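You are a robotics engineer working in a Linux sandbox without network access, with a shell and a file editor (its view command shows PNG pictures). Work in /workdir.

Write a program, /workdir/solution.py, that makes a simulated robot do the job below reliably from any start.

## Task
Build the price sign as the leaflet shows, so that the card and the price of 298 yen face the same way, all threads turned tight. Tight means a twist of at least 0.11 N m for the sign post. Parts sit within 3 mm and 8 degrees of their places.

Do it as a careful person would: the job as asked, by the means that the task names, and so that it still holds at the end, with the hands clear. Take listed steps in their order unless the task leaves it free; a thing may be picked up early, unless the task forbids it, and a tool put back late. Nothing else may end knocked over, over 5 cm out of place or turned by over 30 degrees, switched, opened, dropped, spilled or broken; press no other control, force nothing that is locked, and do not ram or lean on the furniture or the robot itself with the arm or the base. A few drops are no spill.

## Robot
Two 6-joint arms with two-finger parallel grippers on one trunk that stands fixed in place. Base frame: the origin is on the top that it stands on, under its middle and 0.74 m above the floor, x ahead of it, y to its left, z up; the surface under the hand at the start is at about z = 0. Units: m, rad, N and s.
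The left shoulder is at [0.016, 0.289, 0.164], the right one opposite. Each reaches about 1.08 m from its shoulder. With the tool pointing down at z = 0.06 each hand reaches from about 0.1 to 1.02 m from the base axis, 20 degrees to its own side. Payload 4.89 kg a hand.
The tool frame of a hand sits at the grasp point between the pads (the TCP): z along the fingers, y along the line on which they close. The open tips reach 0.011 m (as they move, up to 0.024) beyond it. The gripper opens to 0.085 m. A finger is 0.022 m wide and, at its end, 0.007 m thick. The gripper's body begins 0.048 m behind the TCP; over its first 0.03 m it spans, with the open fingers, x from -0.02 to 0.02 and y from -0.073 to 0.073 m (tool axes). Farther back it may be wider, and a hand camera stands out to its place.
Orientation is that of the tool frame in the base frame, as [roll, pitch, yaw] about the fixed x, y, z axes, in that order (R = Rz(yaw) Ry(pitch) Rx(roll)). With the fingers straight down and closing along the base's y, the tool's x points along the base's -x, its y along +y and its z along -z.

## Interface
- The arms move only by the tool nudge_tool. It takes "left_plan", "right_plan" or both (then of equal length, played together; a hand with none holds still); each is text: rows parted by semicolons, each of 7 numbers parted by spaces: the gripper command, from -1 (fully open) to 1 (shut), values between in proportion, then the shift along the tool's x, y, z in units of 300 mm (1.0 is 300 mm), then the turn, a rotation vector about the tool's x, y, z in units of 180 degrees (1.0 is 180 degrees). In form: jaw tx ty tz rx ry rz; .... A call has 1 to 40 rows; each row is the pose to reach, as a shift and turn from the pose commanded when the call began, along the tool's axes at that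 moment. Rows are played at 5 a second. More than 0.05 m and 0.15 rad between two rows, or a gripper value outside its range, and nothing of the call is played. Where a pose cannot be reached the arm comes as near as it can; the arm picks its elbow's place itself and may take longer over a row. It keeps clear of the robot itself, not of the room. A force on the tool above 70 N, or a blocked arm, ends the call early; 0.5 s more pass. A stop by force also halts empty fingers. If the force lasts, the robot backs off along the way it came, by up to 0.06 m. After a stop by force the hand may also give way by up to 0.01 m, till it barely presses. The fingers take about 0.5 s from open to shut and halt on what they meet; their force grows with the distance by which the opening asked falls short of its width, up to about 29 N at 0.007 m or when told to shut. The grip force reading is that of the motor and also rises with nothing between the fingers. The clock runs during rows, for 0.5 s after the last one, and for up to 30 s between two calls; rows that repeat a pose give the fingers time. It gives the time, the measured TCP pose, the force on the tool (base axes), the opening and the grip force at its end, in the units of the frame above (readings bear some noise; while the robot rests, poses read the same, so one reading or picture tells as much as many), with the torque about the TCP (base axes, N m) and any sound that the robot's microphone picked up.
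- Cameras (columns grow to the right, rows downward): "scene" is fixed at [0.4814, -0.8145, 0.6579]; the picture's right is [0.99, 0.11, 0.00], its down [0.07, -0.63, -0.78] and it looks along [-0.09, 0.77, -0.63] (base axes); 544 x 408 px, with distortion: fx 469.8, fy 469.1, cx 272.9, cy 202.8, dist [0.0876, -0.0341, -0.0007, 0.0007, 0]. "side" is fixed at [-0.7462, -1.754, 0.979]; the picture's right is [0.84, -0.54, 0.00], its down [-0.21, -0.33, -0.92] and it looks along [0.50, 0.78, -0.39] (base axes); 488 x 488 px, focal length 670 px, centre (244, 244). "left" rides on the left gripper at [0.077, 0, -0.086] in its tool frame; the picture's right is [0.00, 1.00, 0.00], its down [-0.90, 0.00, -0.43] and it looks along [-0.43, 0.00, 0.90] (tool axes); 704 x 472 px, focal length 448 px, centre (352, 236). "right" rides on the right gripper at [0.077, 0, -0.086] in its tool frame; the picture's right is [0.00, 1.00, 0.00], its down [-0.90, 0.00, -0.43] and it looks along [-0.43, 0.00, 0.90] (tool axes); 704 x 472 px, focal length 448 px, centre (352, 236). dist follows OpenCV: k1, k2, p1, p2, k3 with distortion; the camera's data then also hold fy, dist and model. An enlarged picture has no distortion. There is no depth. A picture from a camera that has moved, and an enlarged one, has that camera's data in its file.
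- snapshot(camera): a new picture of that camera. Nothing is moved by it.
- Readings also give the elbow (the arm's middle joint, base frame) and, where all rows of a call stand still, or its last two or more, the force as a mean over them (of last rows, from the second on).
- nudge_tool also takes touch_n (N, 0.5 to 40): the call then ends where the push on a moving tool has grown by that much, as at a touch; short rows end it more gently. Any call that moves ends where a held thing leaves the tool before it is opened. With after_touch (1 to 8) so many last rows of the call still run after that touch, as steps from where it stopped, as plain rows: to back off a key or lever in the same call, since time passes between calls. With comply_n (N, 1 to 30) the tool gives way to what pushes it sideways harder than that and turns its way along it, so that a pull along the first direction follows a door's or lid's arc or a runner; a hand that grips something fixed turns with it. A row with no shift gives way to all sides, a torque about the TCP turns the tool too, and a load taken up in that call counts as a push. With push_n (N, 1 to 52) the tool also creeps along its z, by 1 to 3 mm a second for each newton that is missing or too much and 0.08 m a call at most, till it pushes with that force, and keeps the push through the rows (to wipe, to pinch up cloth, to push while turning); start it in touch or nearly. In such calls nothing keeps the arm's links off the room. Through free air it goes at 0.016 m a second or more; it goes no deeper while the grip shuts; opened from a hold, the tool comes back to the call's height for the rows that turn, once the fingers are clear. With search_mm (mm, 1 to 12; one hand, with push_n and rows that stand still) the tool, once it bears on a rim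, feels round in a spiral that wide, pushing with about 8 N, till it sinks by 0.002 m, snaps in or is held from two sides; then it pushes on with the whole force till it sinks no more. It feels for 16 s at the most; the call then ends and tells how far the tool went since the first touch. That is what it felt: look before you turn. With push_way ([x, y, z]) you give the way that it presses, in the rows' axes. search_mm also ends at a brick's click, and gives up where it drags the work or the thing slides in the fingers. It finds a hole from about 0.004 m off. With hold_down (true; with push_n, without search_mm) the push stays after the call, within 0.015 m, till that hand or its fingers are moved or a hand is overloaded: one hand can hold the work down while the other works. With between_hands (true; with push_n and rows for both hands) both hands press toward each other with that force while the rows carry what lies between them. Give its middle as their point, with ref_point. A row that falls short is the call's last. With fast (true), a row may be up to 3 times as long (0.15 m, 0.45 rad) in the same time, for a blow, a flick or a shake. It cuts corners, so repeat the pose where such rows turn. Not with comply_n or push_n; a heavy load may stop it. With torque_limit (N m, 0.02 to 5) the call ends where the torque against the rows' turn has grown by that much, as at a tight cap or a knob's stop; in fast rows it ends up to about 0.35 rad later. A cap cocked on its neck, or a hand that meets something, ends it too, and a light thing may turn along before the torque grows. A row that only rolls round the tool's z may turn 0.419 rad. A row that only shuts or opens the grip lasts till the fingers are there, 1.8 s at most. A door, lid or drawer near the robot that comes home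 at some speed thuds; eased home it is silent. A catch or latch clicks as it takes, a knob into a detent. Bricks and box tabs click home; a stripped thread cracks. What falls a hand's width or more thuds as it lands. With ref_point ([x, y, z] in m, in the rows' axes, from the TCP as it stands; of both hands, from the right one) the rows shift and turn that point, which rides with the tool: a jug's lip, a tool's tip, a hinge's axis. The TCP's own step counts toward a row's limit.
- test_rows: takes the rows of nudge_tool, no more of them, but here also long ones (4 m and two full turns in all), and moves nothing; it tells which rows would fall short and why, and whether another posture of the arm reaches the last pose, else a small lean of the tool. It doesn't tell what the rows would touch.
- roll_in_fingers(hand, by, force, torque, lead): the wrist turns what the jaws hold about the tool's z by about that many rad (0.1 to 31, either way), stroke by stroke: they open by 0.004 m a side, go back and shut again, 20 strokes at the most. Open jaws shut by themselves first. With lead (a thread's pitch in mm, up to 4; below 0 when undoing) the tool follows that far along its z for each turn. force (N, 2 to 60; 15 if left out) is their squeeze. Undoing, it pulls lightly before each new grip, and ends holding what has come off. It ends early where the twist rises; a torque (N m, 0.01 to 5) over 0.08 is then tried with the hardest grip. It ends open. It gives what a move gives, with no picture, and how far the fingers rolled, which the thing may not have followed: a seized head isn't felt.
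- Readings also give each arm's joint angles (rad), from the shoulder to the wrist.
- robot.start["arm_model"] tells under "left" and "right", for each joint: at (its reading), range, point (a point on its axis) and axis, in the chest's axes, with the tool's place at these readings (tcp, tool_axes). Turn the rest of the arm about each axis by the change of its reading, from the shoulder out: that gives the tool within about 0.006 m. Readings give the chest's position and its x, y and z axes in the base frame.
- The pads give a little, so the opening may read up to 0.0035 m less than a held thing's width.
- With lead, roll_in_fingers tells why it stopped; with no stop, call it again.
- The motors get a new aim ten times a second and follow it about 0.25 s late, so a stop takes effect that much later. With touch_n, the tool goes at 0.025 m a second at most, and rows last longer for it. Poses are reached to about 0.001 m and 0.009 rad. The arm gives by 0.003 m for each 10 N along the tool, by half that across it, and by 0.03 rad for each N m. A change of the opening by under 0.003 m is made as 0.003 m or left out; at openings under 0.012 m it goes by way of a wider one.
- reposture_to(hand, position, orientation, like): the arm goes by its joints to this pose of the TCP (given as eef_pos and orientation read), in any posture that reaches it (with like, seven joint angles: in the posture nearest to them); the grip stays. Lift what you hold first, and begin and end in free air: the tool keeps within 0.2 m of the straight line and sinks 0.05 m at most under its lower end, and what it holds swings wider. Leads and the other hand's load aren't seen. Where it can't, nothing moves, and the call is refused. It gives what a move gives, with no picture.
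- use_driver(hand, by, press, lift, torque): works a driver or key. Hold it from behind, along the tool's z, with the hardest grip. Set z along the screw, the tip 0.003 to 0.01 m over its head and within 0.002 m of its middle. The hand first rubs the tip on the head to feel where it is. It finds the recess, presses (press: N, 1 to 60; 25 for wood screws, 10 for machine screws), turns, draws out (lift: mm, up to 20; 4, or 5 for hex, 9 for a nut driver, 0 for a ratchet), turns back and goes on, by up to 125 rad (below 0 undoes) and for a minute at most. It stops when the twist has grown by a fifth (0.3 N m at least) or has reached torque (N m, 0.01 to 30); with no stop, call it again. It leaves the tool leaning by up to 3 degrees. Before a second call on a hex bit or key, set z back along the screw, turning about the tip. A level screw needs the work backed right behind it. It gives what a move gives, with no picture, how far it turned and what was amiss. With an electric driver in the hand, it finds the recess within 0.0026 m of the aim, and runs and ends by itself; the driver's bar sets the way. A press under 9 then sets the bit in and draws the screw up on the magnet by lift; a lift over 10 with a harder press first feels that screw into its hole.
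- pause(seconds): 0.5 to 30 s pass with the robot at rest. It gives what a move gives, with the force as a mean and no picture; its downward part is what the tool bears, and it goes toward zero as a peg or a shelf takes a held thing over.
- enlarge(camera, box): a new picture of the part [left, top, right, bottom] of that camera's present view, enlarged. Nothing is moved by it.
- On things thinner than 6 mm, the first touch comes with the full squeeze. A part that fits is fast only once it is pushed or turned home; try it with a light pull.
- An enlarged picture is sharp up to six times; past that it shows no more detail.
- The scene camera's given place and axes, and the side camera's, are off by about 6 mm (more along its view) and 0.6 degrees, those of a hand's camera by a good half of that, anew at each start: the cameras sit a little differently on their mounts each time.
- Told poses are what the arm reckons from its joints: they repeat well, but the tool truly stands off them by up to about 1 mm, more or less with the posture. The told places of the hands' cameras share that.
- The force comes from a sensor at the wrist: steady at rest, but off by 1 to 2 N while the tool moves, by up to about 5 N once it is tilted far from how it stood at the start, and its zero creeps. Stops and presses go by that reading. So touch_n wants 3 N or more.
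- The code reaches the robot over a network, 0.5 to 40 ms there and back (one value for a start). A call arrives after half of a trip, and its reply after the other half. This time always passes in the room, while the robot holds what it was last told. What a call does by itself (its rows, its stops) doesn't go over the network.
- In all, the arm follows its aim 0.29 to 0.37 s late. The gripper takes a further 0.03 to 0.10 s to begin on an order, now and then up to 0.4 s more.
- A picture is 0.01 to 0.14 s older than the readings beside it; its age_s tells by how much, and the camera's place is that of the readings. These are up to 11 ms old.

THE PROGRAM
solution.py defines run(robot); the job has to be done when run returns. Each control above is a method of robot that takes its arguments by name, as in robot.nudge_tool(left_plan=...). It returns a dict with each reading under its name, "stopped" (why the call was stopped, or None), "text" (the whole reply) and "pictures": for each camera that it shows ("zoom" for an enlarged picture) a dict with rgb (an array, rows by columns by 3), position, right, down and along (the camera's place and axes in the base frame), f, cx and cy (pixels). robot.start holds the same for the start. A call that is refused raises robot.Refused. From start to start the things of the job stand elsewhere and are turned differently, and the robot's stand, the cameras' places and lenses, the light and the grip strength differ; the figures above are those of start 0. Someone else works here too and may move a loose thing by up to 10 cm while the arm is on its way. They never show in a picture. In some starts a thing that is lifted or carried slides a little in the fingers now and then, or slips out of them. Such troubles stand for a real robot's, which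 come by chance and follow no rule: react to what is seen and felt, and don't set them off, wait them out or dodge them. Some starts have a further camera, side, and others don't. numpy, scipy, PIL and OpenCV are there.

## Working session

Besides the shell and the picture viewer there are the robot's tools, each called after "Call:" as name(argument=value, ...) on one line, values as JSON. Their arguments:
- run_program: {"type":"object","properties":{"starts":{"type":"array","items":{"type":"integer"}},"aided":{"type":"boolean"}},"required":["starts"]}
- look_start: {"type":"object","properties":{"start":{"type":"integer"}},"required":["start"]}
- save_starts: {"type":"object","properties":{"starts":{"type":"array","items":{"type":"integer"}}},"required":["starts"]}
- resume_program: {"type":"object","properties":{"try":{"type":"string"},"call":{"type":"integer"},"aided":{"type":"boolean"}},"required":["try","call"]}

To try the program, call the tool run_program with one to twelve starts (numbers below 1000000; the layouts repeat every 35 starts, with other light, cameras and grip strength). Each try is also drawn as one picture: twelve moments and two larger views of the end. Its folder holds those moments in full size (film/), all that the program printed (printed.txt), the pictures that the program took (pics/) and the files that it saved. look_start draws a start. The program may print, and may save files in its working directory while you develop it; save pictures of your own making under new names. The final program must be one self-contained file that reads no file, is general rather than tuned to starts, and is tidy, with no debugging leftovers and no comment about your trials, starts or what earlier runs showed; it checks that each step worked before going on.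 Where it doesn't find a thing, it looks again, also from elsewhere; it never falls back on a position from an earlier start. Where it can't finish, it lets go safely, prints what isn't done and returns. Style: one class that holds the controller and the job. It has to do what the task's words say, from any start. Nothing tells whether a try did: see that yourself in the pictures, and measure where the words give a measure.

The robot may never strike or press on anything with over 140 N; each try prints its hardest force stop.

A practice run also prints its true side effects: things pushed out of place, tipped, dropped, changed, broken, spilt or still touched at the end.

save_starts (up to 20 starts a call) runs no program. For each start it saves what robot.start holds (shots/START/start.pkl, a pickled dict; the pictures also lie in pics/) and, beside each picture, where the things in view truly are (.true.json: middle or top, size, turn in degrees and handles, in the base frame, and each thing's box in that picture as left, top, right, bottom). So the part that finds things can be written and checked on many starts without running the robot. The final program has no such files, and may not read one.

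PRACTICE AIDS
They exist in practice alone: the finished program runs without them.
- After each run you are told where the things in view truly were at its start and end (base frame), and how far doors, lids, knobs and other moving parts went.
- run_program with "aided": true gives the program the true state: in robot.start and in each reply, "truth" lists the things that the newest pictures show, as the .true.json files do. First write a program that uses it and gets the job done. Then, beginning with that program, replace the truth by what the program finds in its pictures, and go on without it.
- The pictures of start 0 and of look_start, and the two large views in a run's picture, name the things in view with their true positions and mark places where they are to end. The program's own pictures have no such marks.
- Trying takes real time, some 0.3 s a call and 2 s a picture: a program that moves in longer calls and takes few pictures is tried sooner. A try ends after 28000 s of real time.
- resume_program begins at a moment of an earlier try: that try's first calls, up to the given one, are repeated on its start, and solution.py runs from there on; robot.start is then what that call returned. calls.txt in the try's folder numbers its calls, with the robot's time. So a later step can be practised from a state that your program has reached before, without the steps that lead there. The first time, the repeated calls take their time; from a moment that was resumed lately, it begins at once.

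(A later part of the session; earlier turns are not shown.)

```bash
cd /workdir; python3 - <<'E'
import cv2,glob,numpy as np
ims=[]
def add(f,label):
    im=cv2.resize(cv2.imread(f),(480,322)); cv2.putText(im,label,(6,22),0,0.7,(0,255,255),2); ims.append(im)
for s in range(455,465):
    fs=sorted(glob.glob(f'runs/062_start{s}/pics/*.png')); fs=[f for f in fs if 'left' in f or 'right' in f]
    n=int(fs[-1].split('/')[-1][:3]); 
    # the last snapshot directly follows a move's picture of the same hand
    nums=[int(f.split('/')[-1][:3]) for f in fs]
    k=max(i for i in range(1,len(fs)) if nums[i]==nums[i-1]+1 and fs[i][-9:]==fs[i-1][-9:])
    add(fs[k],f'{s} {nums[k]}')
add('runs/062_start456/pics/470_right.png','456 470'); add('runs/062_start456/pics/413_right.png','456 413')
cv2.imwrite('dev/m_end062.png',np.vstack([np.hstack(ims[i:i+3]) for i in range(0,12,3)]))
E
```

```text
(no output)
```

View /workdir/dev/m_end062.png

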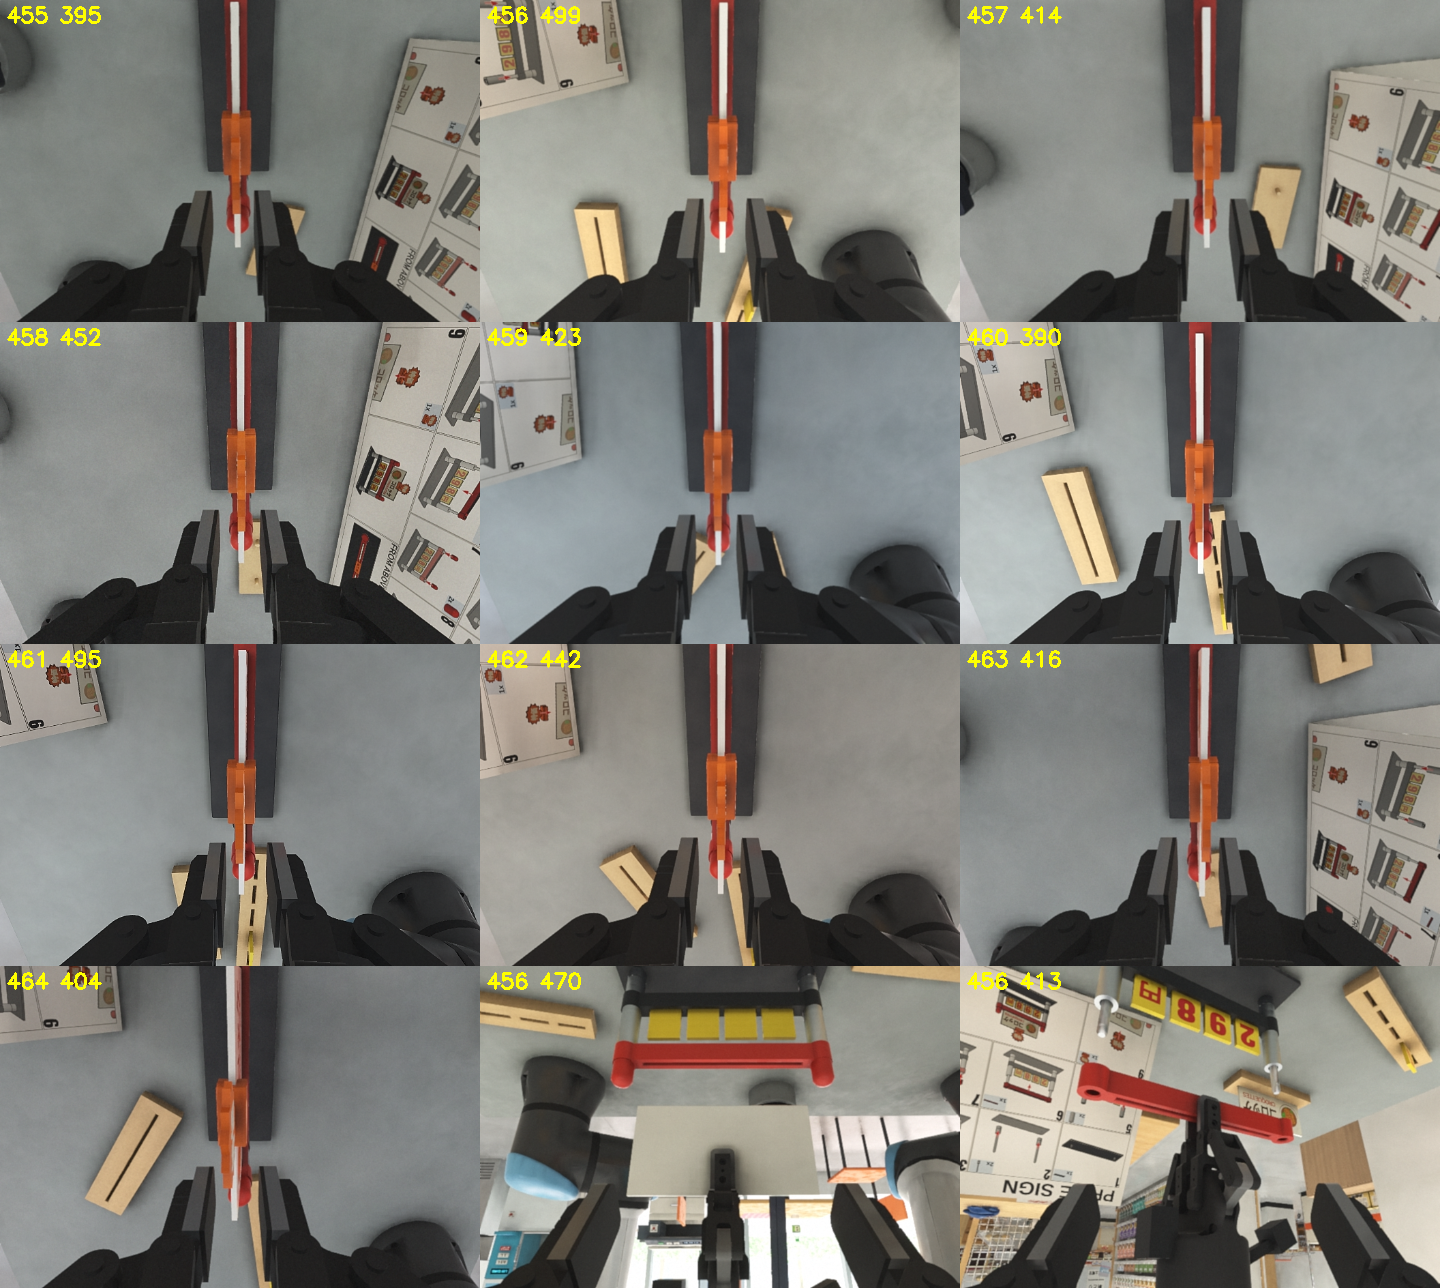

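```bash
cd /workdir; python3 - <<'E'
import cv2,glob,numpy as np
ims=[]
for s in range(455,465):
    fs=sorted(glob.glob(f'runs/062_start{s}/pics/*.png')); f=[f for f in fs if 'left' in f or 'right' in f][-1]
    im=cv2.resize(cv2.imread(f)[::-1,::-1],(400,268)); cv2.putText(im,str(s),(6,22),0,0.7,(0,255,255),2); ims.append(im)
ims+=[ims[0]*0]*2
cv2.imwrite('dev/m_end062b.png',np.vstack([np.hstack(ims[i:i+4]) for i in range(0,12,4)]))
E
```

```text
(no output)
```

View /workdir/dev/m_end062b.png

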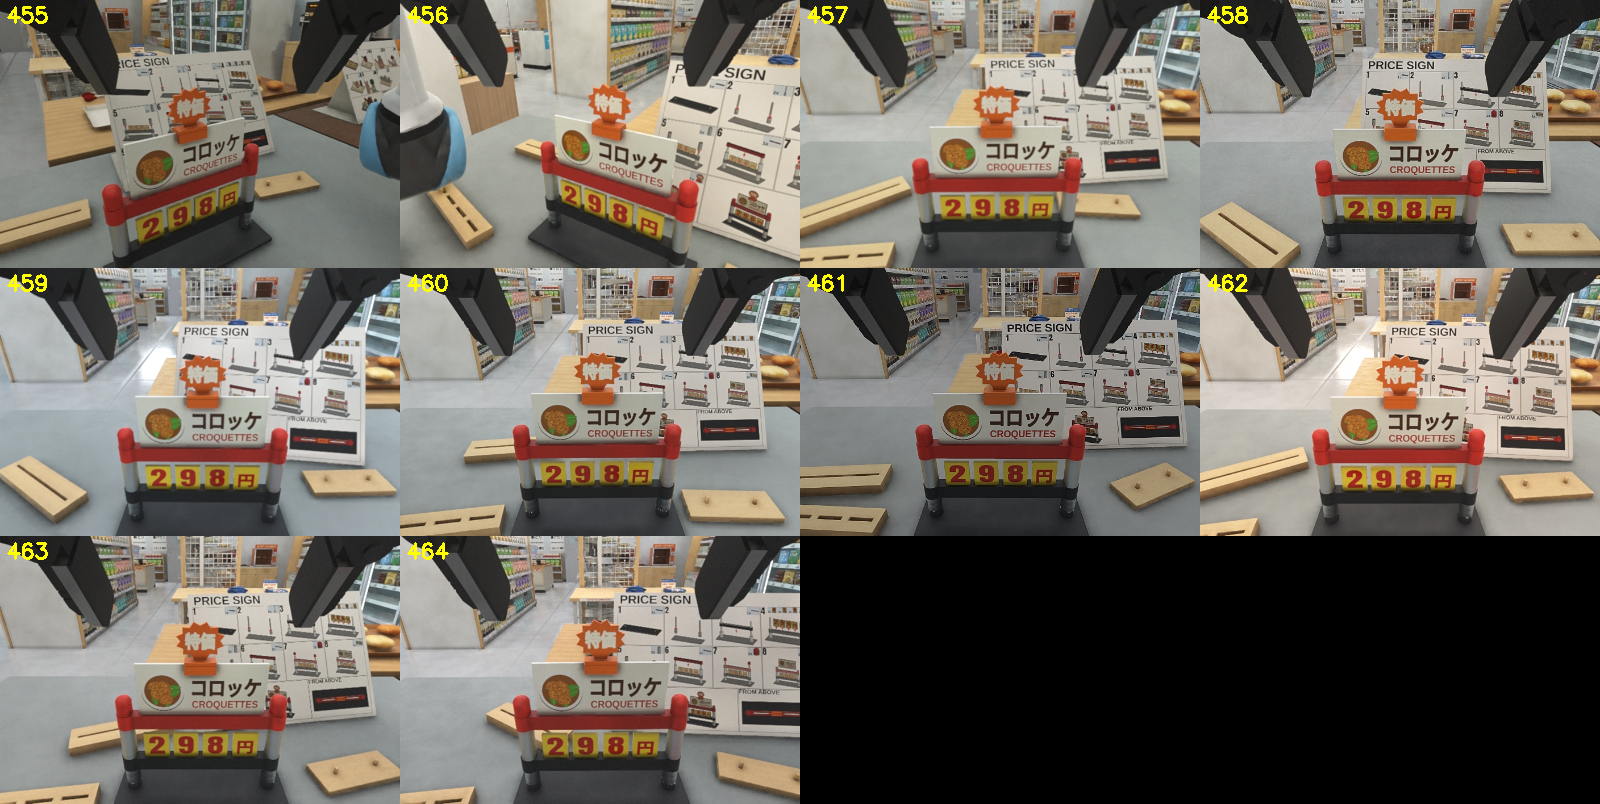

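Call:
run_program(starts=[465,466,467,468,469,470,471,472,473,474,475,476])

```text
start 465: the program ran to its end; ended at 1359 s after 514 calls; force stops 0; side effects: none; picture: runs/063_start465/film.png
truly, at the start (base frame, m): spacer tube middle [0.401, -0.409, 0.026], turned -91.0 degrees; red end cap middle [0.147, -0.206, 0.013], turned -91.0 degrees; spacer tube middle [0.492, -0.477, 0.026], turned 24.0 degrees; red end cap middle [0.506, -0.271, 0.013], turned 16.0 degrees; black price rail middle [0.459, -0.054, 0.011], turned -83.0 degrees; red card rail middle [0.171, -0.094, 0.011], turned 31.0 degrees; yen tile middle [0.303, 0.291, 0.034], turned -98.0 degrees; eight tile middle [0.289, 0.192, 0.034], turned -98.0 degrees; two tile middle [0.282, 0.142, 0.034], turned -98.0 degrees; nine tile middle [0.275, 0.092, 0.034], turned -98.0 degrees; croquette card middle [0.488, 0.193, 0.051], turned -100.0 degrees; orange offer flag middle [0.33, -0.6, 0.033], turned 0.0 degrees; sign post middle [0.301, -0.354, 0.088], turned 92.0 degrees; sign post middle [0.304, -0.433, 0.088], turned 92.0 degrees; card rack middle [0.489, 0.193, 0.01], turned -100.0 degrees; price sign leaflet middle [0.644, -0.203, 0.133], turned -91.0 degrees
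truly, at the end (base frame, m): spacer tube middle [0.36, 0.014, 0.098], turned -36.0 degrees; red end cap middle [0.36, 0.014, 0.159], turned -122.0 degrees; spacer tube middle [0.36, -0.196, 0.098], turned 113.0 degrees; red end cap middle [0.359, -0.195, 0.159], turned -74.0 degrees; black price rail middle [0.36, -0.09, 0.061], turned -90.0 degrees; red card rail middle [0.36, -0.091, 0.135], turned 90.0 degrees; yen tile middle [0.361, -0.155, 0.084], turned -90.0 degrees; eight tile middle [0.361, -0.111, 0.084], turned -90.0 degrees; two tile middle [0.361, -0.026, 0.084], turned -90.0 degrees; nine tile middle [0.361, -0.069, 0.084], turned -90.0 degrees; croquette card middle [0.359, -0.091, 0.175], turned -90.0 degrees; orange offer flag middle [0.359, -0.09, 0.241], turned 90.0 degrees; sign post middle [0.36, 0.015, 0.086], turned 146.0 degrees; sign post middle [0.36, -0.195, 0.086], turned 128.0 degrees; tasting cup middle [0.344, -0.88, 0.025], turned 90.0 degrees; tasting cup middle [0.262, -0.88, 0.025], turned 90.0 degrees
black rail: the right arm did not get there (stopped in row 6 (right hand): the held thing left the tool; the commanded pose is now the measured one)
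black rail: the fingers met something on their way to the black rail
The sign is built.

start 466: the program ran to its end; ended at 1753 s after 422 calls; force stops 0; side effects: none; picture: runs/063_start466/film.png
truly, at the start (base frame, m): spacer tube middle [0.463, -0.297, 0.026], turned 2.0 degrees; red end cap middle [0.354, -0.223, 0.013], turned -172.0 degrees; spacer tube middle [0.336, -0.296, 0.026], turned 31.0 degrees; red end cap middle [0.253, -0.346, 0.013], turned 51.0 degrees; black price rail middle [0.245, -0.009, 0.011], turned 72.0 degrees; red card rail middle [0.084, -0.2, 0.011], turned 12.0 degrees; yen tile middle [0.235, 0.368, 0.034], turned -93.0 degrees; eight tile middle [0.229, 0.268, 0.034], turned -93.0 degrees; two tile middle [0.226, 0.218, 0.034], turned -93.0 degrees; nine tile middle [0.224, 0.168, 0.034], turned -93.0 degrees; croquette card middle [0.516, 0.294, 0.051], turned -102.0 degrees; orange offer flag middle [0.134, -0.304, 0.033], turned 51.0 degrees; sign post middle [0.481, -0.121, 0.088], turned 87.0 degrees; sign post middle [0.477, -0.2, 0.088], turned 87.0 degrees; price sign leaflet middle [0.646, -0.112, 0.133], turned -88.0 degrees; peg block middle [0.479, -0.161, 0.012], turned -93.0 degrees
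truly, at the end (base frame, m): spacer tube middle [0.463, -0.297, 0.026], turned 2.0 degrees; red end cap middle [0.354, -0.223, 0.013], turned -172.0 degrees; spacer tube middle [0.336, -0.296, 0.026], turned 31.0 degrees; red end cap middle [0.253, -0.346, 0.013], turned 51.0 degrees; black price rail middle [0.359, 0.011, 0.101], turned 90.0 degrees; red card rail middle [0.084, -0.2, 0.011], turned 12.0 degrees; yen tile middle [0.246, 0.381, 0.034], turned -94.0 degrees; eight tile middle [0.235, 0.233, 0.034], turned -94.0 degrees; two tile middle [0.359, 0.074, 0.128], turned -91.0 degrees; nine tile middle [0.359, 0.032, 0.126], turned -90.0 degrees; croquette card middle [0.516, 0.294, 0.051], turned -102.0 degrees; orange offer flag middle [0.134, -0.304, 0.033], turned 51.0 degrees; sign post middle [0.36, 0.116, 0.086], turned 90.0 degrees; sign post middle [0.359, -0.093, 0.086], turned 67.0 degrees; tasting cup middle [0.344, -0.78, 0.025], turned 90.0 degrees; tasting cup middle [0.262, -0.78, 0.025], turned 90.0 degrees
tile 8: the tile 8 did not stay in its place
tile 8: the foot is nowhere to be seen
tile 8: the foot is nowhere to be seen
tile 8: the foot is nowhere to be seen
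tile 8: the foot is nowhere to be seen
Giving up: the tile 8 could not be mounted.
Not done: tile 8, tile yen, tube, tube, red rail, cap, cap, card, flag.

start 467: the program ran to its end; ended at 914 s after 371 calls; force stops 0; side effects: none; picture: runs/063_start467/film.png
truly, at the start (base frame, m): spacer tube middle [0.346, -0.322, 0.026], turned -18.0 degrees; red end cap middle [0.152, -0.267, 0.013], turned -3.0 degrees; spacer tube middle [0.386, -0.165, 0.026], turned 23.0 degrees; red end cap middle [0.447, -0.363, 0.013], turned 4.0 degrees; black price rail middle [0.269, -0.105, 0.011], turned 98.0 degrees; red card rail middle [0.165, -0.009, 0.011], turned -82.0 degrees; yen tile middle [0.303, 0.412, 0.034], turned -85.0 degrees; eight tile middle [0.312, 0.312, 0.034], turned -85.0 degrees; two tile middle [0.316, 0.262, 0.034], turned -85.0 degrees; nine tile middle [0.32, 0.213, 0.034], turned -85.0 degrees; croquette card middle [0.432, 0.298, 0.051], turned -103.0 degrees; orange offer flag middle [0.454, -0.472, 0.033], turned 6.0 degrees; sign post middle [0.471, -0.189, 0.088], turned 92.0 degrees; sign post middle [0.473, -0.269, 0.088], turned 92.0 degrees; price sign leaflet middle [0.64, -0.259, 0.133], turned -84.0 degrees; card rack middle [0.433, 0.297, 0.01], turned -103.0 degrees
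truly, at the end (base frame, m): spacer tube middle [0.359, -0.094, 0.098], turned 13.0 degrees; red end cap middle [0.36, 0.116, 0.159], turned -33.0 degrees; spacer tube middle [0.36, 0.116, 0.098], turned -8.0 degrees; red end cap middle [0.359, -0.094, 0.159], turned -27.0 degrees; black price rail middle [0.36, 0.011, 0.061], turned 90.0 degrees; red card rail middle [0.359, 0.011, 0.135], turned -90.0 degrees; yen tile middle [0.36, -0.053, 0.084], turned -90.0 degrees; eight tile middle [0.359, -0.01, 0.084], turned -90.0 degrees; two tile middle [0.36, 0.076, 0.084], turned -90.0 degrees; nine tile middle [0.359, 0.032, 0.084], turned -90.0 degrees; croquette card middle [0.359, 0.011, 0.175], turned -90.0 degrees; orange offer flag middle [0.359, 0.011, 0.241], turned 90.0 degrees; sign post middle [0.359, 0.116, 0.086], turned 119.0 degrees; sign post middle [0.359, -0.094, 0.086], turned 47.0 degrees; tasting cup middle [0.344, -0.78, 0.025], turned 90.0 degrees; tasting cup middle [0.262, -0.78, 0.025], turned 90.0 degrees
The sign is built.

start 468: the program ran to its end; ended at 895 s after 365 calls; force stops 0; side effects: none; picture: runs/063_start468/film.png
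truly, at the start (base frame, m): spacer tube middle [0.465, 0.072, 0.026], turned -172.0 degrees; red end cap middle [0.368, -0.191, 0.013], turned 17.0 degrees; spacer tube middle [0.343, -0.236, 0.026], turned 9.0 degrees; red end cap middle [0.239, -0.189, 0.013], turned 5.0 degrees; black price rail middle [0.125, 0.14, 0.011], turned 103.0 degrees; red card rail middle [0.046, -0.188, 0.011], turned 98.0 degrees; yen tile middle [0.338, 0.444, 0.034], turned -100.0 degrees; eight tile middle [0.32, 0.345, 0.034], turned -100.0 degrees; two tile middle [0.311, 0.296, 0.034], turned -100.0 degrees; nine tile middle [0.303, 0.247, 0.034], turned -100.0 degrees; croquette card middle [0.463, 0.261, 0.051], turned -72.0 degrees; orange offer flag middle [0.229, -0.3, 0.033], turned -178.0 degrees; sign post middle [0.433, -0.181, 0.088], turned 101.0 degrees; sign post middle [0.448, -0.26, 0.088], turned 101.0 degrees; price sign leaflet middle [0.64, -0.192, 0.133], turned -96.0 degrees; peg block middle [0.441, -0.221, 0.012], turned -79.0 degrees
truly, at the end (base frame, m): spacer tube middle [0.361, 0.115, 0.098], turned 158.0 degrees; red end cap middle [0.361, 0.115, 0.159], turned -43.0 degrees; spacer tube middle [0.359, -0.095, 0.098], turned 40.0 degrees; red end cap middle [0.359, -0.095, 0.159], turned -25.0 degrees; black price rail middle [0.36, 0.011, 0.061], turned 90.0 degrees; red card rail middle [0.36, 0.01, 0.135], turned 90.0 degrees; yen tile middle [0.36, -0.053, 0.084], turned -90.0 degrees; eight tile middle [0.36, -0.011, 0.084], turned -90.0 degrees; two tile middle [0.361, 0.075, 0.084], turned -90.0 degrees; nine tile middle [0.361, 0.032, 0.084], turned -90.0 degrees; croquette card middle [0.36, 0.009, 0.175], turned -90.0 degrees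; orange offer flag middle [0.359, 0.01, 0.241], turned 90.0 degrees; sign post middle [0.361, 0.115, 0.086], turned 120.0 degrees; sign post middle [0.359, -0.095, 0.086], turned 90.0 degrees; tasting cup middle [0.344, -0.78, 0.025], turned 90.0 degrees; tasting cup middle [0.262, -0.78, 0.025], turned 90.0 degrees
The sign is built.

start 469: the program ran to its end; ended at 976 s after 400 calls; force stops 0; side effects: none; picture: runs/063_start469/film.png
truly, at the start (base frame, m): spacer tube middle [0.265, -0.031, 0.026], turned -109.0 degrees; red end cap middle [0.364, -0.256, 0.013], turned -112.0 degrees; spacer tube middle [0.48, -0.011, 0.026], turned -17.0 degrees; red end cap middle [0.315, -0.497, 0.013], turned -90.0 degrees; black price rail middle [0.11, 0.218, 0.011], turned -124.0 degrees; red card rail middle [0.288, -0.343, 0.011], turned -86.0 degrees; yen tile middle [0.268, 0.344, 0.034], turned -88.0 degrees; eight tile middle [0.272, 0.244, 0.034], turned -88.0 degrees; two tile middle [0.273, 0.194, 0.034], turned -88.0 degrees; nine tile middle [0.275, 0.144, 0.034], turned -88.0 degrees; croquette card middle [0.357, 0.305, 0.051], turned -90.0 degrees; orange offer flag middle [0.412, -0.388, 0.033], turned 55.0 degrees; sign post middle [0.439, -0.218, 0.088], turned 104.0 degrees; sign post middle [0.458, -0.296, 0.088], turned 104.0 degrees; price sign leaflet middle [0.642, -0.189, 0.133], turned -90.0 degrees; peg block middle [0.448, -0.257, 0.012], turned -76.0 degrees
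truly, at the end (base frame, m): spacer tube middle [0.36, -0.094, 0.098], turned -78.0 degrees; red end cap middle [0.36, 0.115, 0.159], turned -142.0 degrees; spacer tube middle [0.359, 0.115, 0.098], turned 14.0 degrees; red end cap middle [0.36, -0.095, 0.159], turned 60.0 degrees; black price rail middle [0.359, 0.01, 0.061], turned -90.0 degrees; red card rail middle [0.359, 0.01, 0.135], turned -90.0 degrees; yen tile middle [0.359, -0.054, 0.084], turned -90.0 degrees; eight tile middle [0.359, -0.011, 0.084], turned -90.0 degrees; two tile middle [0.359, 0.075, 0.084], turned -90.0 degrees; nine tile middle [0.359, 0.032, 0.084], turned -90.0 degrees; croquette card middle [0.359, 0.01, 0.175], turned -90.0 degrees; orange offer flag middle [0.359, 0.009, 0.241], turned 90.0 degrees; sign post middle [0.359, 0.115, 0.086], turned 120.0 degrees; sign post middle [0.36, -0.095, 0.086], turned 90.0 degrees; tasting cup middle [0.344, -0.78, 0.025], turned 90.0 degrees; tasting cup middle [0.262, -0.78, 0.025], turned 90.0 degrees
The sign is built.

start 470: the program ran to its end; ended at 984 s after 384 calls; force stops 0; side effects: none; picture: runs/063_start470/film.png
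truly, at the start (base frame, m): spacer tube middle [0.361, -0.338, 0.026], turned 158.0 degrees; red end cap middle [0.498, -0.169, 0.013], turned -116.0 degrees; spacer tube middle [0.508, 0.141, 0.026], turned 116.0 degrees; red end cap middle [0.233, -0.382, 0.013], turned -90.0 degrees; black price rail middle [0.196, 0.231, 0.011], turned -57.0 degrees; red card rail middle [0.203, -0.145, 0.011], turned 172.0 degrees; yen tile middle [0.34, 0.531, 0.034], turned -98.0 degrees; eight tile middle [0.326, 0.432, 0.034], turned -98.0 degrees; two tile middle [0.319, 0.382, 0.034], turned -98.0 degrees; nine tile middle [0.312, 0.333, 0.034], turned -98.0 degrees; croquette card middle [0.529, 0.37, 0.051], turned -70.0 degrees; orange offer flag middle [0.422, -0.271, 0.033], turned -166.0 degrees; sign post middle [0.429, -0.116, 0.088], turned 86.0 degrees; sign post middle [0.423, -0.196, 0.088], turned 86.0 degrees; price sign leaflet middle [0.642, -0.15, 0.133], turned -86.0 degrees; card rack middle [0.53, 0.37, 0.01], turned -70.0 degrees
truly, at the end (base frame, m): spacer tube middle [0.36, 0.005, 0.098], turned -169.0 degrees; red end cap middle [0.359, 0.215, 0.159], turned -176.0 degrees; spacer tube middle [0.359, 0.216, 0.098], turned 87.0 degrees; red end cap middle [0.36, 0.006, 0.159], turned -63.0 degrees; black price rail middle [0.359, 0.111, 0.061], turned -90.0 degrees; red card rail middle [0.359, 0.11, 0.135], turned 90.0 degrees; yen tile middle [0.36, 0.047, 0.084], turned -90.0 degrees; eight tile middle [0.359, 0.09, 0.084], turned -89.0 degrees; two tile middle [0.359, 0.175, 0.084], turned -90.0 degrees; nine tile middle [0.359, 0.133, 0.084], turned -90.0 degrees; croquette card middle [0.359, 0.11, 0.175], turned -90.0 degrees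; orange offer flag middle [0.359, 0.111, 0.241], turned -90.0 degrees; sign post middle [0.358, 0.216, 0.086], turned 120.0 degrees; sign post middle [0.36, 0.006, 0.086], turned 88.0 degrees; tasting cup middle [0.344, -0.68, 0.025], turned 90.0 degrees; clay teapot middle [0.193, -0.807, 0.032], turned 0.0 degrees
tile 2: the left arm did not get there (stopped in row 6 (left hand): the held thing left the tool; the commanded pose is now the measured one)
The sign is built.

start 471: the program ran to its end; ended at 1307 s after 586 calls; force stops 0; side effects: none; picture: runs/063_start471/film.png
truly, at the start (base frame, m): spacer tube middle [0.519, -0.328, 0.026], turned -165.0 degrees; red end cap middle [0.224, -0.478, 0.013], turned -58.0 degrees; spacer tube middle [0.286, -0.095, 0.026], turned 107.0 degrees; red end cap middle [0.271, -0.261, 0.013], turned 117.0 degrees; black price rail middle [0.211, 0.025, 0.011], turned -101.0 degrees; red card rail middle [0.198, -0.247, 0.011], turned 102.0 degrees; yen tile middle [0.306, 0.295, 0.034], turned -83.0 degrees; eight tile middle [0.319, 0.195, 0.034], turned -83.0 degrees; two tile middle [0.325, 0.146, 0.034], turned -83.0 degrees; nine tile middle [0.331, 0.096, 0.034], turned -83.0 degrees; croquette card middle [0.468, 0.202, 0.051], turned -95.0 degrees; orange offer flag middle [0.168, -0.515, 0.033], turned -92.0 degrees; sign post middle [0.443, -0.357, 0.088], turned 72.0 degrees; sign post middle [0.418, -0.433, 0.088], turned 72.0 degrees; price sign leaflet middle [0.652, -0.294, 0.133], turned -88.0 degrees; peg block middle [0.43, -0.395, 0.012], turned -108.0 degrees
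truly, at the end (base frame, m): spacer tube middle [0.359, -0.194, 0.098], turned 135.0 degrees; red end cap middle [0.359, -0.195, 0.159], turned 2.0 degrees; spacer tube middle [0.36, 0.016, 0.098], turned 106.0 degrees; red end cap middle [0.36, 0.016, 0.159], turned 86.0 degrees; black price rail middle [0.359, -0.089, 0.061], turned -90.0 degrees; red card rail middle [0.359, -0.09, 0.135], turned 90.0 degrees; yen tile middle [0.359, -0.153, 0.084], turned -90.0 degrees; eight tile middle [0.359, -0.111, 0.084], turned -90.0 degrees; two tile middle [0.359, -0.025, 0.084], turned -90.0 degrees; nine tile middle [0.359, -0.068, 0.084], turned -90.0 degrees; croquette card middle [0.359, -0.09, 0.175], turned -90.0 degrees; orange offer flag middle [0.359, -0.09, 0.241], turned 90.0 degrees; sign post middle [0.36, 0.015, 0.086], turned -20.0 degrees; sign post middle [0.359, -0.195, 0.086], turned 120.0 degrees; tasting cup middle [0.344, -0.88, 0.025], turned 90.0 degrees; tasting cup middle [0.262, -0.88, 0.025], turned 90.0 degrees
post: the post does not get tight
The sign is built.

start 472: the program ran to its end; ended at 941 s after 380 calls; force stops 0; side effects: none; picture: runs/063_start472/film.png
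truly, at the start (base frame, m): spacer tube middle [0.046, -0.086, 0.026], turned 167.0 degrees; red end cap middle [0.177, -0.182, 0.013], turned 68.0 degrees; spacer tube middle [0.293, -0.286, 0.026], turned 174.0 degrees; red end cap middle [0.288, -0.065, 0.013], turned -127.0 degrees; black price rail middle [0.054, 0.213, 0.011], turned -39.0 degrees; red card rail middle [0.215, -0.003, 0.011], turned 100.0 degrees; yen tile middle [0.291, 0.49, 0.034], turned -96.0 degrees; eight tile middle [0.281, 0.391, 0.034], turned -96.0 degrees; two tile middle [0.276, 0.341, 0.034], turned -96.0 degrees; nine tile middle [0.271, 0.291, 0.034], turned -96.0 degrees; croquette card middle [0.492, 0.357, 0.051], turned -89.0 degrees; orange offer flag middle [0.095, -0.276, 0.033], turned -87.0 degrees; sign post middle [0.405, -0.084, 0.088], turned 74.0 degrees; sign post middle [0.383, -0.16, 0.088], turned 74.0 degrees; price sign leaflet middle [0.586, -0.061, 0.133], turned -98.0 degrees; card rack middle [0.493, 0.357, 0.01], turned -89.0 degrees
truly, at the end (base frame, m): spacer tube middle [0.31, 0.215, 0.098], turned 166.0 degrees; red end cap middle [0.31, 0.005, 0.159], turned 129.0 degrees; spacer tube middle [0.31, 0.006, 0.098], turned -127.0 degrees; red end cap middle [0.309, 0.215, 0.159], turned -66.0 degrees; black price rail middle [0.309, 0.11, 0.061], turned -90.0 degrees; red card rail middle [0.309, 0.11, 0.135], turned 90.0 degrees; yen tile middle [0.309, 0.045, 0.084], turned -90.0 degrees; eight tile middle [0.309, 0.089, 0.084], turned -90.0 degrees; two tile middle [0.309, 0.174, 0.084], turned -90.0 degrees; nine tile middle [0.309, 0.131, 0.084], turned -90.0 degrees; croquette card middle [0.309, 0.11, 0.175], turned -90.0 degrees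; sign post middle [0.31, 0.215, 0.086], turned 117.0 degrees; sign post middle [0.31, 0.005, 0.086], turned 90.0 degrees; tasting cup middle [0.294, -0.68, 0.025], turned 90.0 degrees; tasting cup middle [0.376, -0.68, 0.025], turned 90.0 degrees; tasting cup middle [0.212, -0.68, 0.025], turned 90.0 degrees
The sign is built.

start 473: the program ran to its end; ended at 1175 s after 466 calls; force stops 0; side effects: none; picture: runs/063_start473/film.png
truly, at the start (base frame, m): spacer tube middle [0.486, -0.385, 0.026], turned -108.0 degrees; red end cap middle [0.382, -0.251, 0.013], turned -144.0 degrees; spacer tube middle [0.353, -0.173, 0.026], turned 53.0 degrees; red end cap middle [0.15, -0.294, 0.013], turned -5.0 degrees; black price rail middle [0.181, 0.18, 0.011], turned -116.0 degrees; red card rail middle [0.217, -0.147, 0.011], turned 119.0 degrees; yen tile middle [0.339, 0.438, 0.034], turned -95.0 degrees; eight tile middle [0.33, 0.338, 0.034], turned -95.0 degrees; two tile middle [0.326, 0.289, 0.034], turned -95.0 degrees; nine tile middle [0.322, 0.239, 0.034], turned -95.0 degrees; croquette card middle [0.496, 0.26, 0.051], turned -117.0 degrees; orange offer flag middle [0.388, -0.505, 0.033], turned -148.0 degrees; sign post middle [0.468, -0.207, 0.088], turned 83.0 degrees; sign post middle [0.458, -0.286, 0.088], turned 83.0 degrees; price sign leaflet middle [0.635, -0.141, 0.133], turned -96.0 degrees; peg block middle [0.463, -0.246, 0.012], turned -97.0 degrees
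truly, at the end (base frame, m): spacer tube middle [0.361, -0.096, 0.098], turned -136.0 degrees; red end cap middle [0.36, 0.115, 0.159], turned -169.0 degrees; spacer tube middle [0.36, 0.115, 0.098], turned 53.0 degrees; red end cap middle [0.36, -0.095, 0.159], turned 24.0 degrees; black price rail middle [0.36, 0.01, 0.061], turned -90.0 degrees; red card rail middle [0.36, 0.009, 0.135], turned 90.0 degrees; yen tile middle [0.36, -0.055, 0.084], turned -90.0 degrees; eight tile middle [0.36, -0.012, 0.084], turned -89.0 degrees; two tile middle [0.36, 0.074, 0.084], turned -90.0 degrees; nine tile middle [0.36, 0.031, 0.084], turned -90.0 degrees; croquette card middle [0.359, 0.01, 0.175], turned -90.0 degrees; orange offer flag middle [0.359, 0.007, 0.241], turned -90.0 degrees; sign post middle [0.36, 0.115, 0.086], turned 90.0 degrees; sign post middle [0.36, -0.095, 0.086], turned 61.0 degrees; tasting cup middle [0.344, -0.78, 0.025], turned 90.0 degrees; tasting cup middle [0.262, -0.78, 0.025], turned 90.0 degrees
tile 8: the left arm did not get there (stopped in row 14 (left hand): the held thing left the tool; the commanded pose is now the measured one)
tile 8: the tile 8 did not stay in its place
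The sign is built.

start 474: the program ran to its end; ended at 887 s after 363 calls; force stops 0; side effects: none; picture: runs/063_start474/film.png
truly, at the start (base frame, m): spacer tube middle [0.204, -0.088, 0.026], turned -2.0 degrees; red end cap middle [0.525, -0.053, 0.013], turned -177.0 degrees; spacer tube middle [0.149, -0.302, 0.026], turned -34.0 degrees; red end cap middle [0.321, -0.238, 0.013], turned 28.0 degrees; black price rail middle [0.191, 0.078, 0.011], turned 80.0 degrees; red card rail middle [0.268, 0.033, 0.011], turned -88.0 degrees; yen tile middle [0.265, 0.523, 0.034], turned -67.0 degrees; eight tile middle [0.303, 0.431, 0.034], turned -67.0 degrees; two tile middle [0.322, 0.384, 0.034], turned -67.0 degrees; nine tile middle [0.342, 0.338, 0.034], turned -67.0 degrees; croquette card middle [0.503, 0.42, 0.051], turned -81.0 degrees; orange offer flag middle [0.253, -0.279, 0.033], turned 15.0 degrees; sign post middle [0.404, -0.11, 0.088], turned 108.0 degrees; sign post middle [0.429, -0.186, 0.088], turned 108.0 degrees; price sign leaflet middle [0.651, -0.097, 0.133], turned -89.0 degrees; card rack middle [0.504, 0.42, 0.01], turned -81.0 degrees
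truly, at the end (base frame, m): spacer tube middle [0.366, 0.214, 0.098], turned -3.0 degrees; red end cap middle [0.366, 0.214, 0.159], turned -89.0 degrees; spacer tube middle [0.36, 0.004, 0.098], turned -36.0 degrees; red end cap middle [0.36, 0.004, 0.159], turned 118.0 degrees; black price rail middle [0.363, 0.109, 0.061], turned 88.0 degrees; red card rail middle [0.363, 0.109, 0.135], turned -92.0 degrees; yen tile middle [0.361, 0.045, 0.084], turned -92.0 degrees; eight tile middle [0.362, 0.088, 0.084], turned -92.0 degrees; two tile middle [0.364, 0.174, 0.084], turned -92.0 degrees; nine tile middle [0.364, 0.131, 0.084], turned -92.0 degrees; croquette card middle [0.363, 0.109, 0.175], turned -92.0 degrees; orange offer flag middle [0.362, 0.111, 0.241], turned -92.0 degrees; sign post middle [0.366, 0.214, 0.086], turned 149.0 degrees; sign post middle [0.36, 0.004, 0.086], turned 119.0 degrees; tasting cup middle [0.344, -0.68, 0.025], turned 90.0 degrees; clay teapot middle [0.193, -0.807, 0.032], turned 0.0 degrees
The sign is built.

start 475: the program ran to its end; ended at 914 s after 369 calls; force stops 0; side effects: none; picture: runs/063_start475/film.png
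truly, at the start (base frame, m): spacer tube middle [0.401, -0.127, 0.026], turned -150.0 degrees; red end cap middle [0.235, -0.185, 0.013], turned 26.0 degrees; spacer tube middle [0.322, -0.187, 0.026], turned -103.0 degrees; red end cap middle [0.306, -0.375, 0.013], turned 11.0 degrees; black price rail middle [0.181, 0.06, 0.011], turned 108.0 degrees; red card rail middle [0.464, 0.102, 0.011], turned -89.0 degrees; yen tile middle [0.286, 0.446, 0.034], turned -81.0 degrees; eight tile middle [0.301, 0.348, 0.034], turned -81.0 degrees; two tile middle [0.309, 0.298, 0.034], turned -81.0 degrees; nine tile middle [0.317, 0.249, 0.034], turned -81.0 degrees; croquette card middle [0.417, 0.352, 0.051], turned -105.0 degrees; orange offer flag middle [0.283, -0.312, 0.033], turned 96.0 degrees; sign post middle [0.487, -0.128, 0.088], turned 92.0 degrees; sign post middle [0.49, -0.208, 0.088], turned 92.0 degrees; price sign leaflet middle [0.64, -0.195, 0.133], turned -91.0 degrees; card rack middle [0.419, 0.352, 0.01], turned -105.0 degrees
truly, at the end (base frame, m): spacer tube middle [0.36, 0.165, 0.098], turned -150.0 degrees; red end cap middle [0.359, 0.165, 0.159], turned -4.0 degrees; spacer tube middle [0.36, -0.044, 0.098], turned -103.0 degrees; red end cap middle [0.36, -0.045, 0.159], turned -18.0 degrees; black price rail middle [0.359, 0.061, 0.061], turned 90.0 degrees; red card rail middle [0.359, 0.06, 0.135], turned -90.0 degrees; yen tile middle [0.36, -0.003, 0.084], turned -90.0 degrees; eight tile middle [0.359, 0.039, 0.084], turned -90.0 degrees; two tile middle [0.359, 0.125, 0.084], turned -90.0 degrees; nine tile middle [0.359, 0.082, 0.084], turned -90.0 degrees; croquette card middle [0.359, 0.061, 0.175], turned -90.0 degrees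; orange offer flag middle [0.359, 0.059, 0.241], turned -90.0 degrees; sign post middle [0.36, 0.166, 0.086], turned 90.0 degrees; sign post middle [0.36, -0.044, 0.086], turned 121.0 degrees; tasting cup middle [0.344, -0.73, 0.025], turned 90.0 degrees; tasting cup middle [0.262, -0.73, 0.025], turned 90.0 degrees
The sign is built.

start 476: the program ran to its end; ended at 1029 s after 406 calls; force stops 0; side effects: none; picture: runs/063_start476/film.png
truly, at the start (base frame, m): spacer tube middle [0.387, -0.502, 0.026], turned 98.0 degrees; red end cap middle [0.317, -0.153, 0.013], turned -6.0 degrees; spacer tube middle [0.254, -0.151, 0.026], turned 158.0 degrees; red end cap middle [0.283, -0.314, 0.013], turned -80.0 degrees; black price rail middle [0.244, 0.077, 0.011], turned -91.0 degrees; red card rail middle [0.178, 0.084, 0.011], turned -82.0 degrees; yen tile middle [0.346, 0.404, 0.034], turned -96.0 degrees; eight tile middle [0.336, 0.304, 0.034], turned -96.0 degrees; two tile middle [0.331, 0.254, 0.034], turned -96.0 degrees; nine tile middle [0.326, 0.205, 0.034], turned -96.0 degrees; croquette card middle [0.489, 0.328, 0.051], turned -93.0 degrees; orange offer flag middle [0.179, -0.411, 0.033], turned -119.0 degrees; sign post middle [0.423, -0.266, 0.088], turned 104.0 degrees; sign post middle [0.442, -0.344, 0.088], turned 104.0 degrees; price sign leaflet middle [0.627, -0.167, 0.133], turned -99.0 degrees; peg block middle [0.432, -0.305, 0.012], turned -76.0 degrees
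truly, at the end (base frame, m): spacer tube middle [0.359, -0.094, 0.098], turned -172.0 degrees; red end cap middle [0.359, 0.116, 0.159], turned 173.0 degrees; spacer tube middle [0.359, 0.116, 0.098], turned 160.0 degrees; red end cap middle [0.359, -0.094, 0.159], turned 11.0 degrees; black price rail middle [0.359, 0.01, 0.061], turned -90.0 degrees; red card rail middle [0.359, 0.011, 0.135], turned -90.0 degrees; yen tile middle [0.359, -0.055, 0.084], turned -90.0 degrees; eight tile middle [0.359, -0.012, 0.084], turned -90.0 degrees; two tile middle [0.359, 0.074, 0.084], turned -90.0 degrees; nine tile middle [0.359, 0.031, 0.084], turned -90.0 degrees; croquette card middle [0.359, 0.011, 0.175], turned -90.0 degrees; orange offer flag middle [0.359, 0.01, 0.241], turned 90.0 degrees; sign post middle [0.359, 0.116, 0.086], turned 120.0 degrees; sign post middle [0.358, -0.094, 0.086], turned 150.0 degrees; tasting cup middle [0.344, -0.78, 0.025], turned 90.0 degrees; tasting cup middle [0.262, -0.78, 0.025], turned 90.0 degrees
flag: the right arm did not get there (out of reach)
flag: the right arm did not get there (out of reach)
The sign is built.
```

```bash
cd /workdir; ls runs/063_start466/pics | grep png | tr '\n' ' ' | sed 's/.png//g' | cut -c1-1300; echo; sed -n '/def insert/,/def let_go/p' dev/p5_job.py; sed -n '/def locate_seated/,/^    def /p' dev/p4_*.py; grep -n "flag" dev/p1_*.py dev/p3*.py dev/p4*.py | cut -c1-220
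```

```text
000_left 000_right 000_scene 000_side 006_right 007_zoom 008_zoom 011_right 012_zoom 013_zoom 015_right 017_right 021_left 022_zoom 023_zoom 026_left 027_zoom 028_zoom 030_left 033_left 037_zoom 039_zoom 042_left 044_left 051_left 063_left 067_left 114_left 116_left 122_left 134_left 137_left 170_left 172_left 179_left 183_right 192_left 194_left 196_left 202_left 210_left 213_left 215_left 220_left 229_left 232_left 234_left 239_left 248_left 251_left 253_left 256_left 258_left 261_left 263_zoom 266_zoom 268_zoom 270_zoom 272_zoom 274_zoom 276_left 278_left 282_left 284_left 292_left 295_left 297_left 299_left 304_right 308_left 313_right 322_left 325_left 327_left 329_left 333_right 344_zoom 347_left 349_left 351_left 353_left 356_left 359_left 361_left 363_left 366_left 368_left 370_left 374_left 376_left 378_zoom 380_left 382_left 384_left 387_left 389_left 391_left 393_left 395_left 398_left 400_left 402_left 406_left 408_left 410_zoom 412_left 414_left 416_left 419_left 421_left 423_left 425_left 427_left 430_left 432_left 435_left 439_left 441_left 443_zoom 445_left 447_left 449_left 451_left 453_left 456_left 458_left 460_left 462_left 464_left 468_left 

    def insert(self, hand, goal, entry):
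        """Feels the held part into its seat; tells whether it bears there."""
        part = self.held[hand]
        least, most = BEARING.get(part.kind, (-0.005, 0.005))
        mouth = shift(z=entry + 0.006) @ goal @ inverse(part.grip)
        self.go(hand, shift(z=0.04) @ mouth, 0.02)
        if not self.play(hand, self.line(self.aim[hand], mouth, 0.005), touch_n=5):
            self.play(hand, [shift(*(mouth - self.tool(hand))[:3, 3]) @ self.aim[hand]] * 2)
            self.lower(hand, goal, 5)
        if self.height_over(hand, goal) > max(most, entry - 0.005):
            self.feel_in(hand)
        if self.height_over(hand, goal) > (most if part.kind == "post" else 0.002):
            self.lower(hand, goal, 10)
        if self.height_over(hand, goal) > most and part.kind not in RAILS:
            self.look_at_load(self.picture(hand), hand)
        height = self.height_over(hand, goal)
        if not least < height < most:
            self.go(hand, shift(z=entry + 0.03 - height) @ self.aim[hand], 0.01)
        return least < height < most

    def put(self, hand, place):
        """Carries the held part to a place and puts it in by sight and touch; gives its pose there."""
        for attempt in range(3):
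            goal = self.hover(hand, place, attempt > 0)
            if self.insert(hand, goal, place.entry):
                return goal
        raise Trouble(f"the {self.held[hand].name} does not go into its place")

    def let_go(self, hand, pose, holder=None):
    def locate_seated(self, views, part, pose):
        """Fits a part that sits on a holder at about this pose; one that leans in its slot is given upright, with its lean."""
        if part.kind not in (*LEANING, "flag"):
            return self.locate(views, part.kind, pose, (0.001, 0.001, 0.0015, 0.02, 0.015, 0.01), 0.004, part)
        slot = shift(z=-0.078 * (part.kind == "flag"))
        if part.kind == "card":
            slot = inverse(max(ON_EDGE, key=lambda rest: rest[2, :3] @ pose[2, :3]))
        freedom = 0.002, 0.0007, 0, 0.02, 0, 0.02
        fit = max((self.locate(views, part.kind, pose @ slot @ turn(x=lean) @ inverse(slot), freedom, 0.004, part, slot)
                   for lean in (0, 0.025, -0.025, 0.055, -0.055)), key=lambda fit: fit.share)
        fit.lean = rotation_vector(inverse(pose @ slot) @ fit.pose @ slot)[0]
        fit.pose = fit.pose @ slot @ turn(x=-fit.lean) @ inverse(slot)
        return fit

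    def calibrate(self, hand, views):
dev/p1_looks.py:45:    "flag": body("orange", block(0.04, 0.0184, 0, 0.016), *STAR),
dev/p1_looks.py:71:          "flag": resting("flag", turn(x=-0.14) @ ON_ITS_BACK, turn(y=1.33)),
dev/p1_looks.py:94:         "post": 2, "flag": 1, "cap": 2, "tube": 2}
dev/p1_parts.py:12:    "flag": [box(0.04, 0.018, 0, 0.016), box(0.058, 0.004, 0.016, 0.065)],
dev/p1_parts.py:24:TURNS = {**dict.fromkeys(ROUND_KINDS, ROUND), **dict.fromkeys((*RAILS, "flag"), (0, np.pi)), **dict.fromkeys(LEANING, (0,))}
dev/p1_parts.py:46:    "flag": [pinch(0.037, 0.004, 0.026, (0, -0.012, 0.012)), pinch(0.0416, 0.058, 0.072, frame=EDGEWISE, mounts=False)],
dev/p1_parts.py:59:         ("flag", 0, 0.208, 0.012)]
dev/p4_see.py:198:        if part.kind not in (*LEANING, "flag"):
dev/p4_see.py:200:        slot = shift(z=-0.078 * (part.kind == "flag"))
dev/p4_see.py:242:                    if thing.kind not in (*LEANING, "flag")
```

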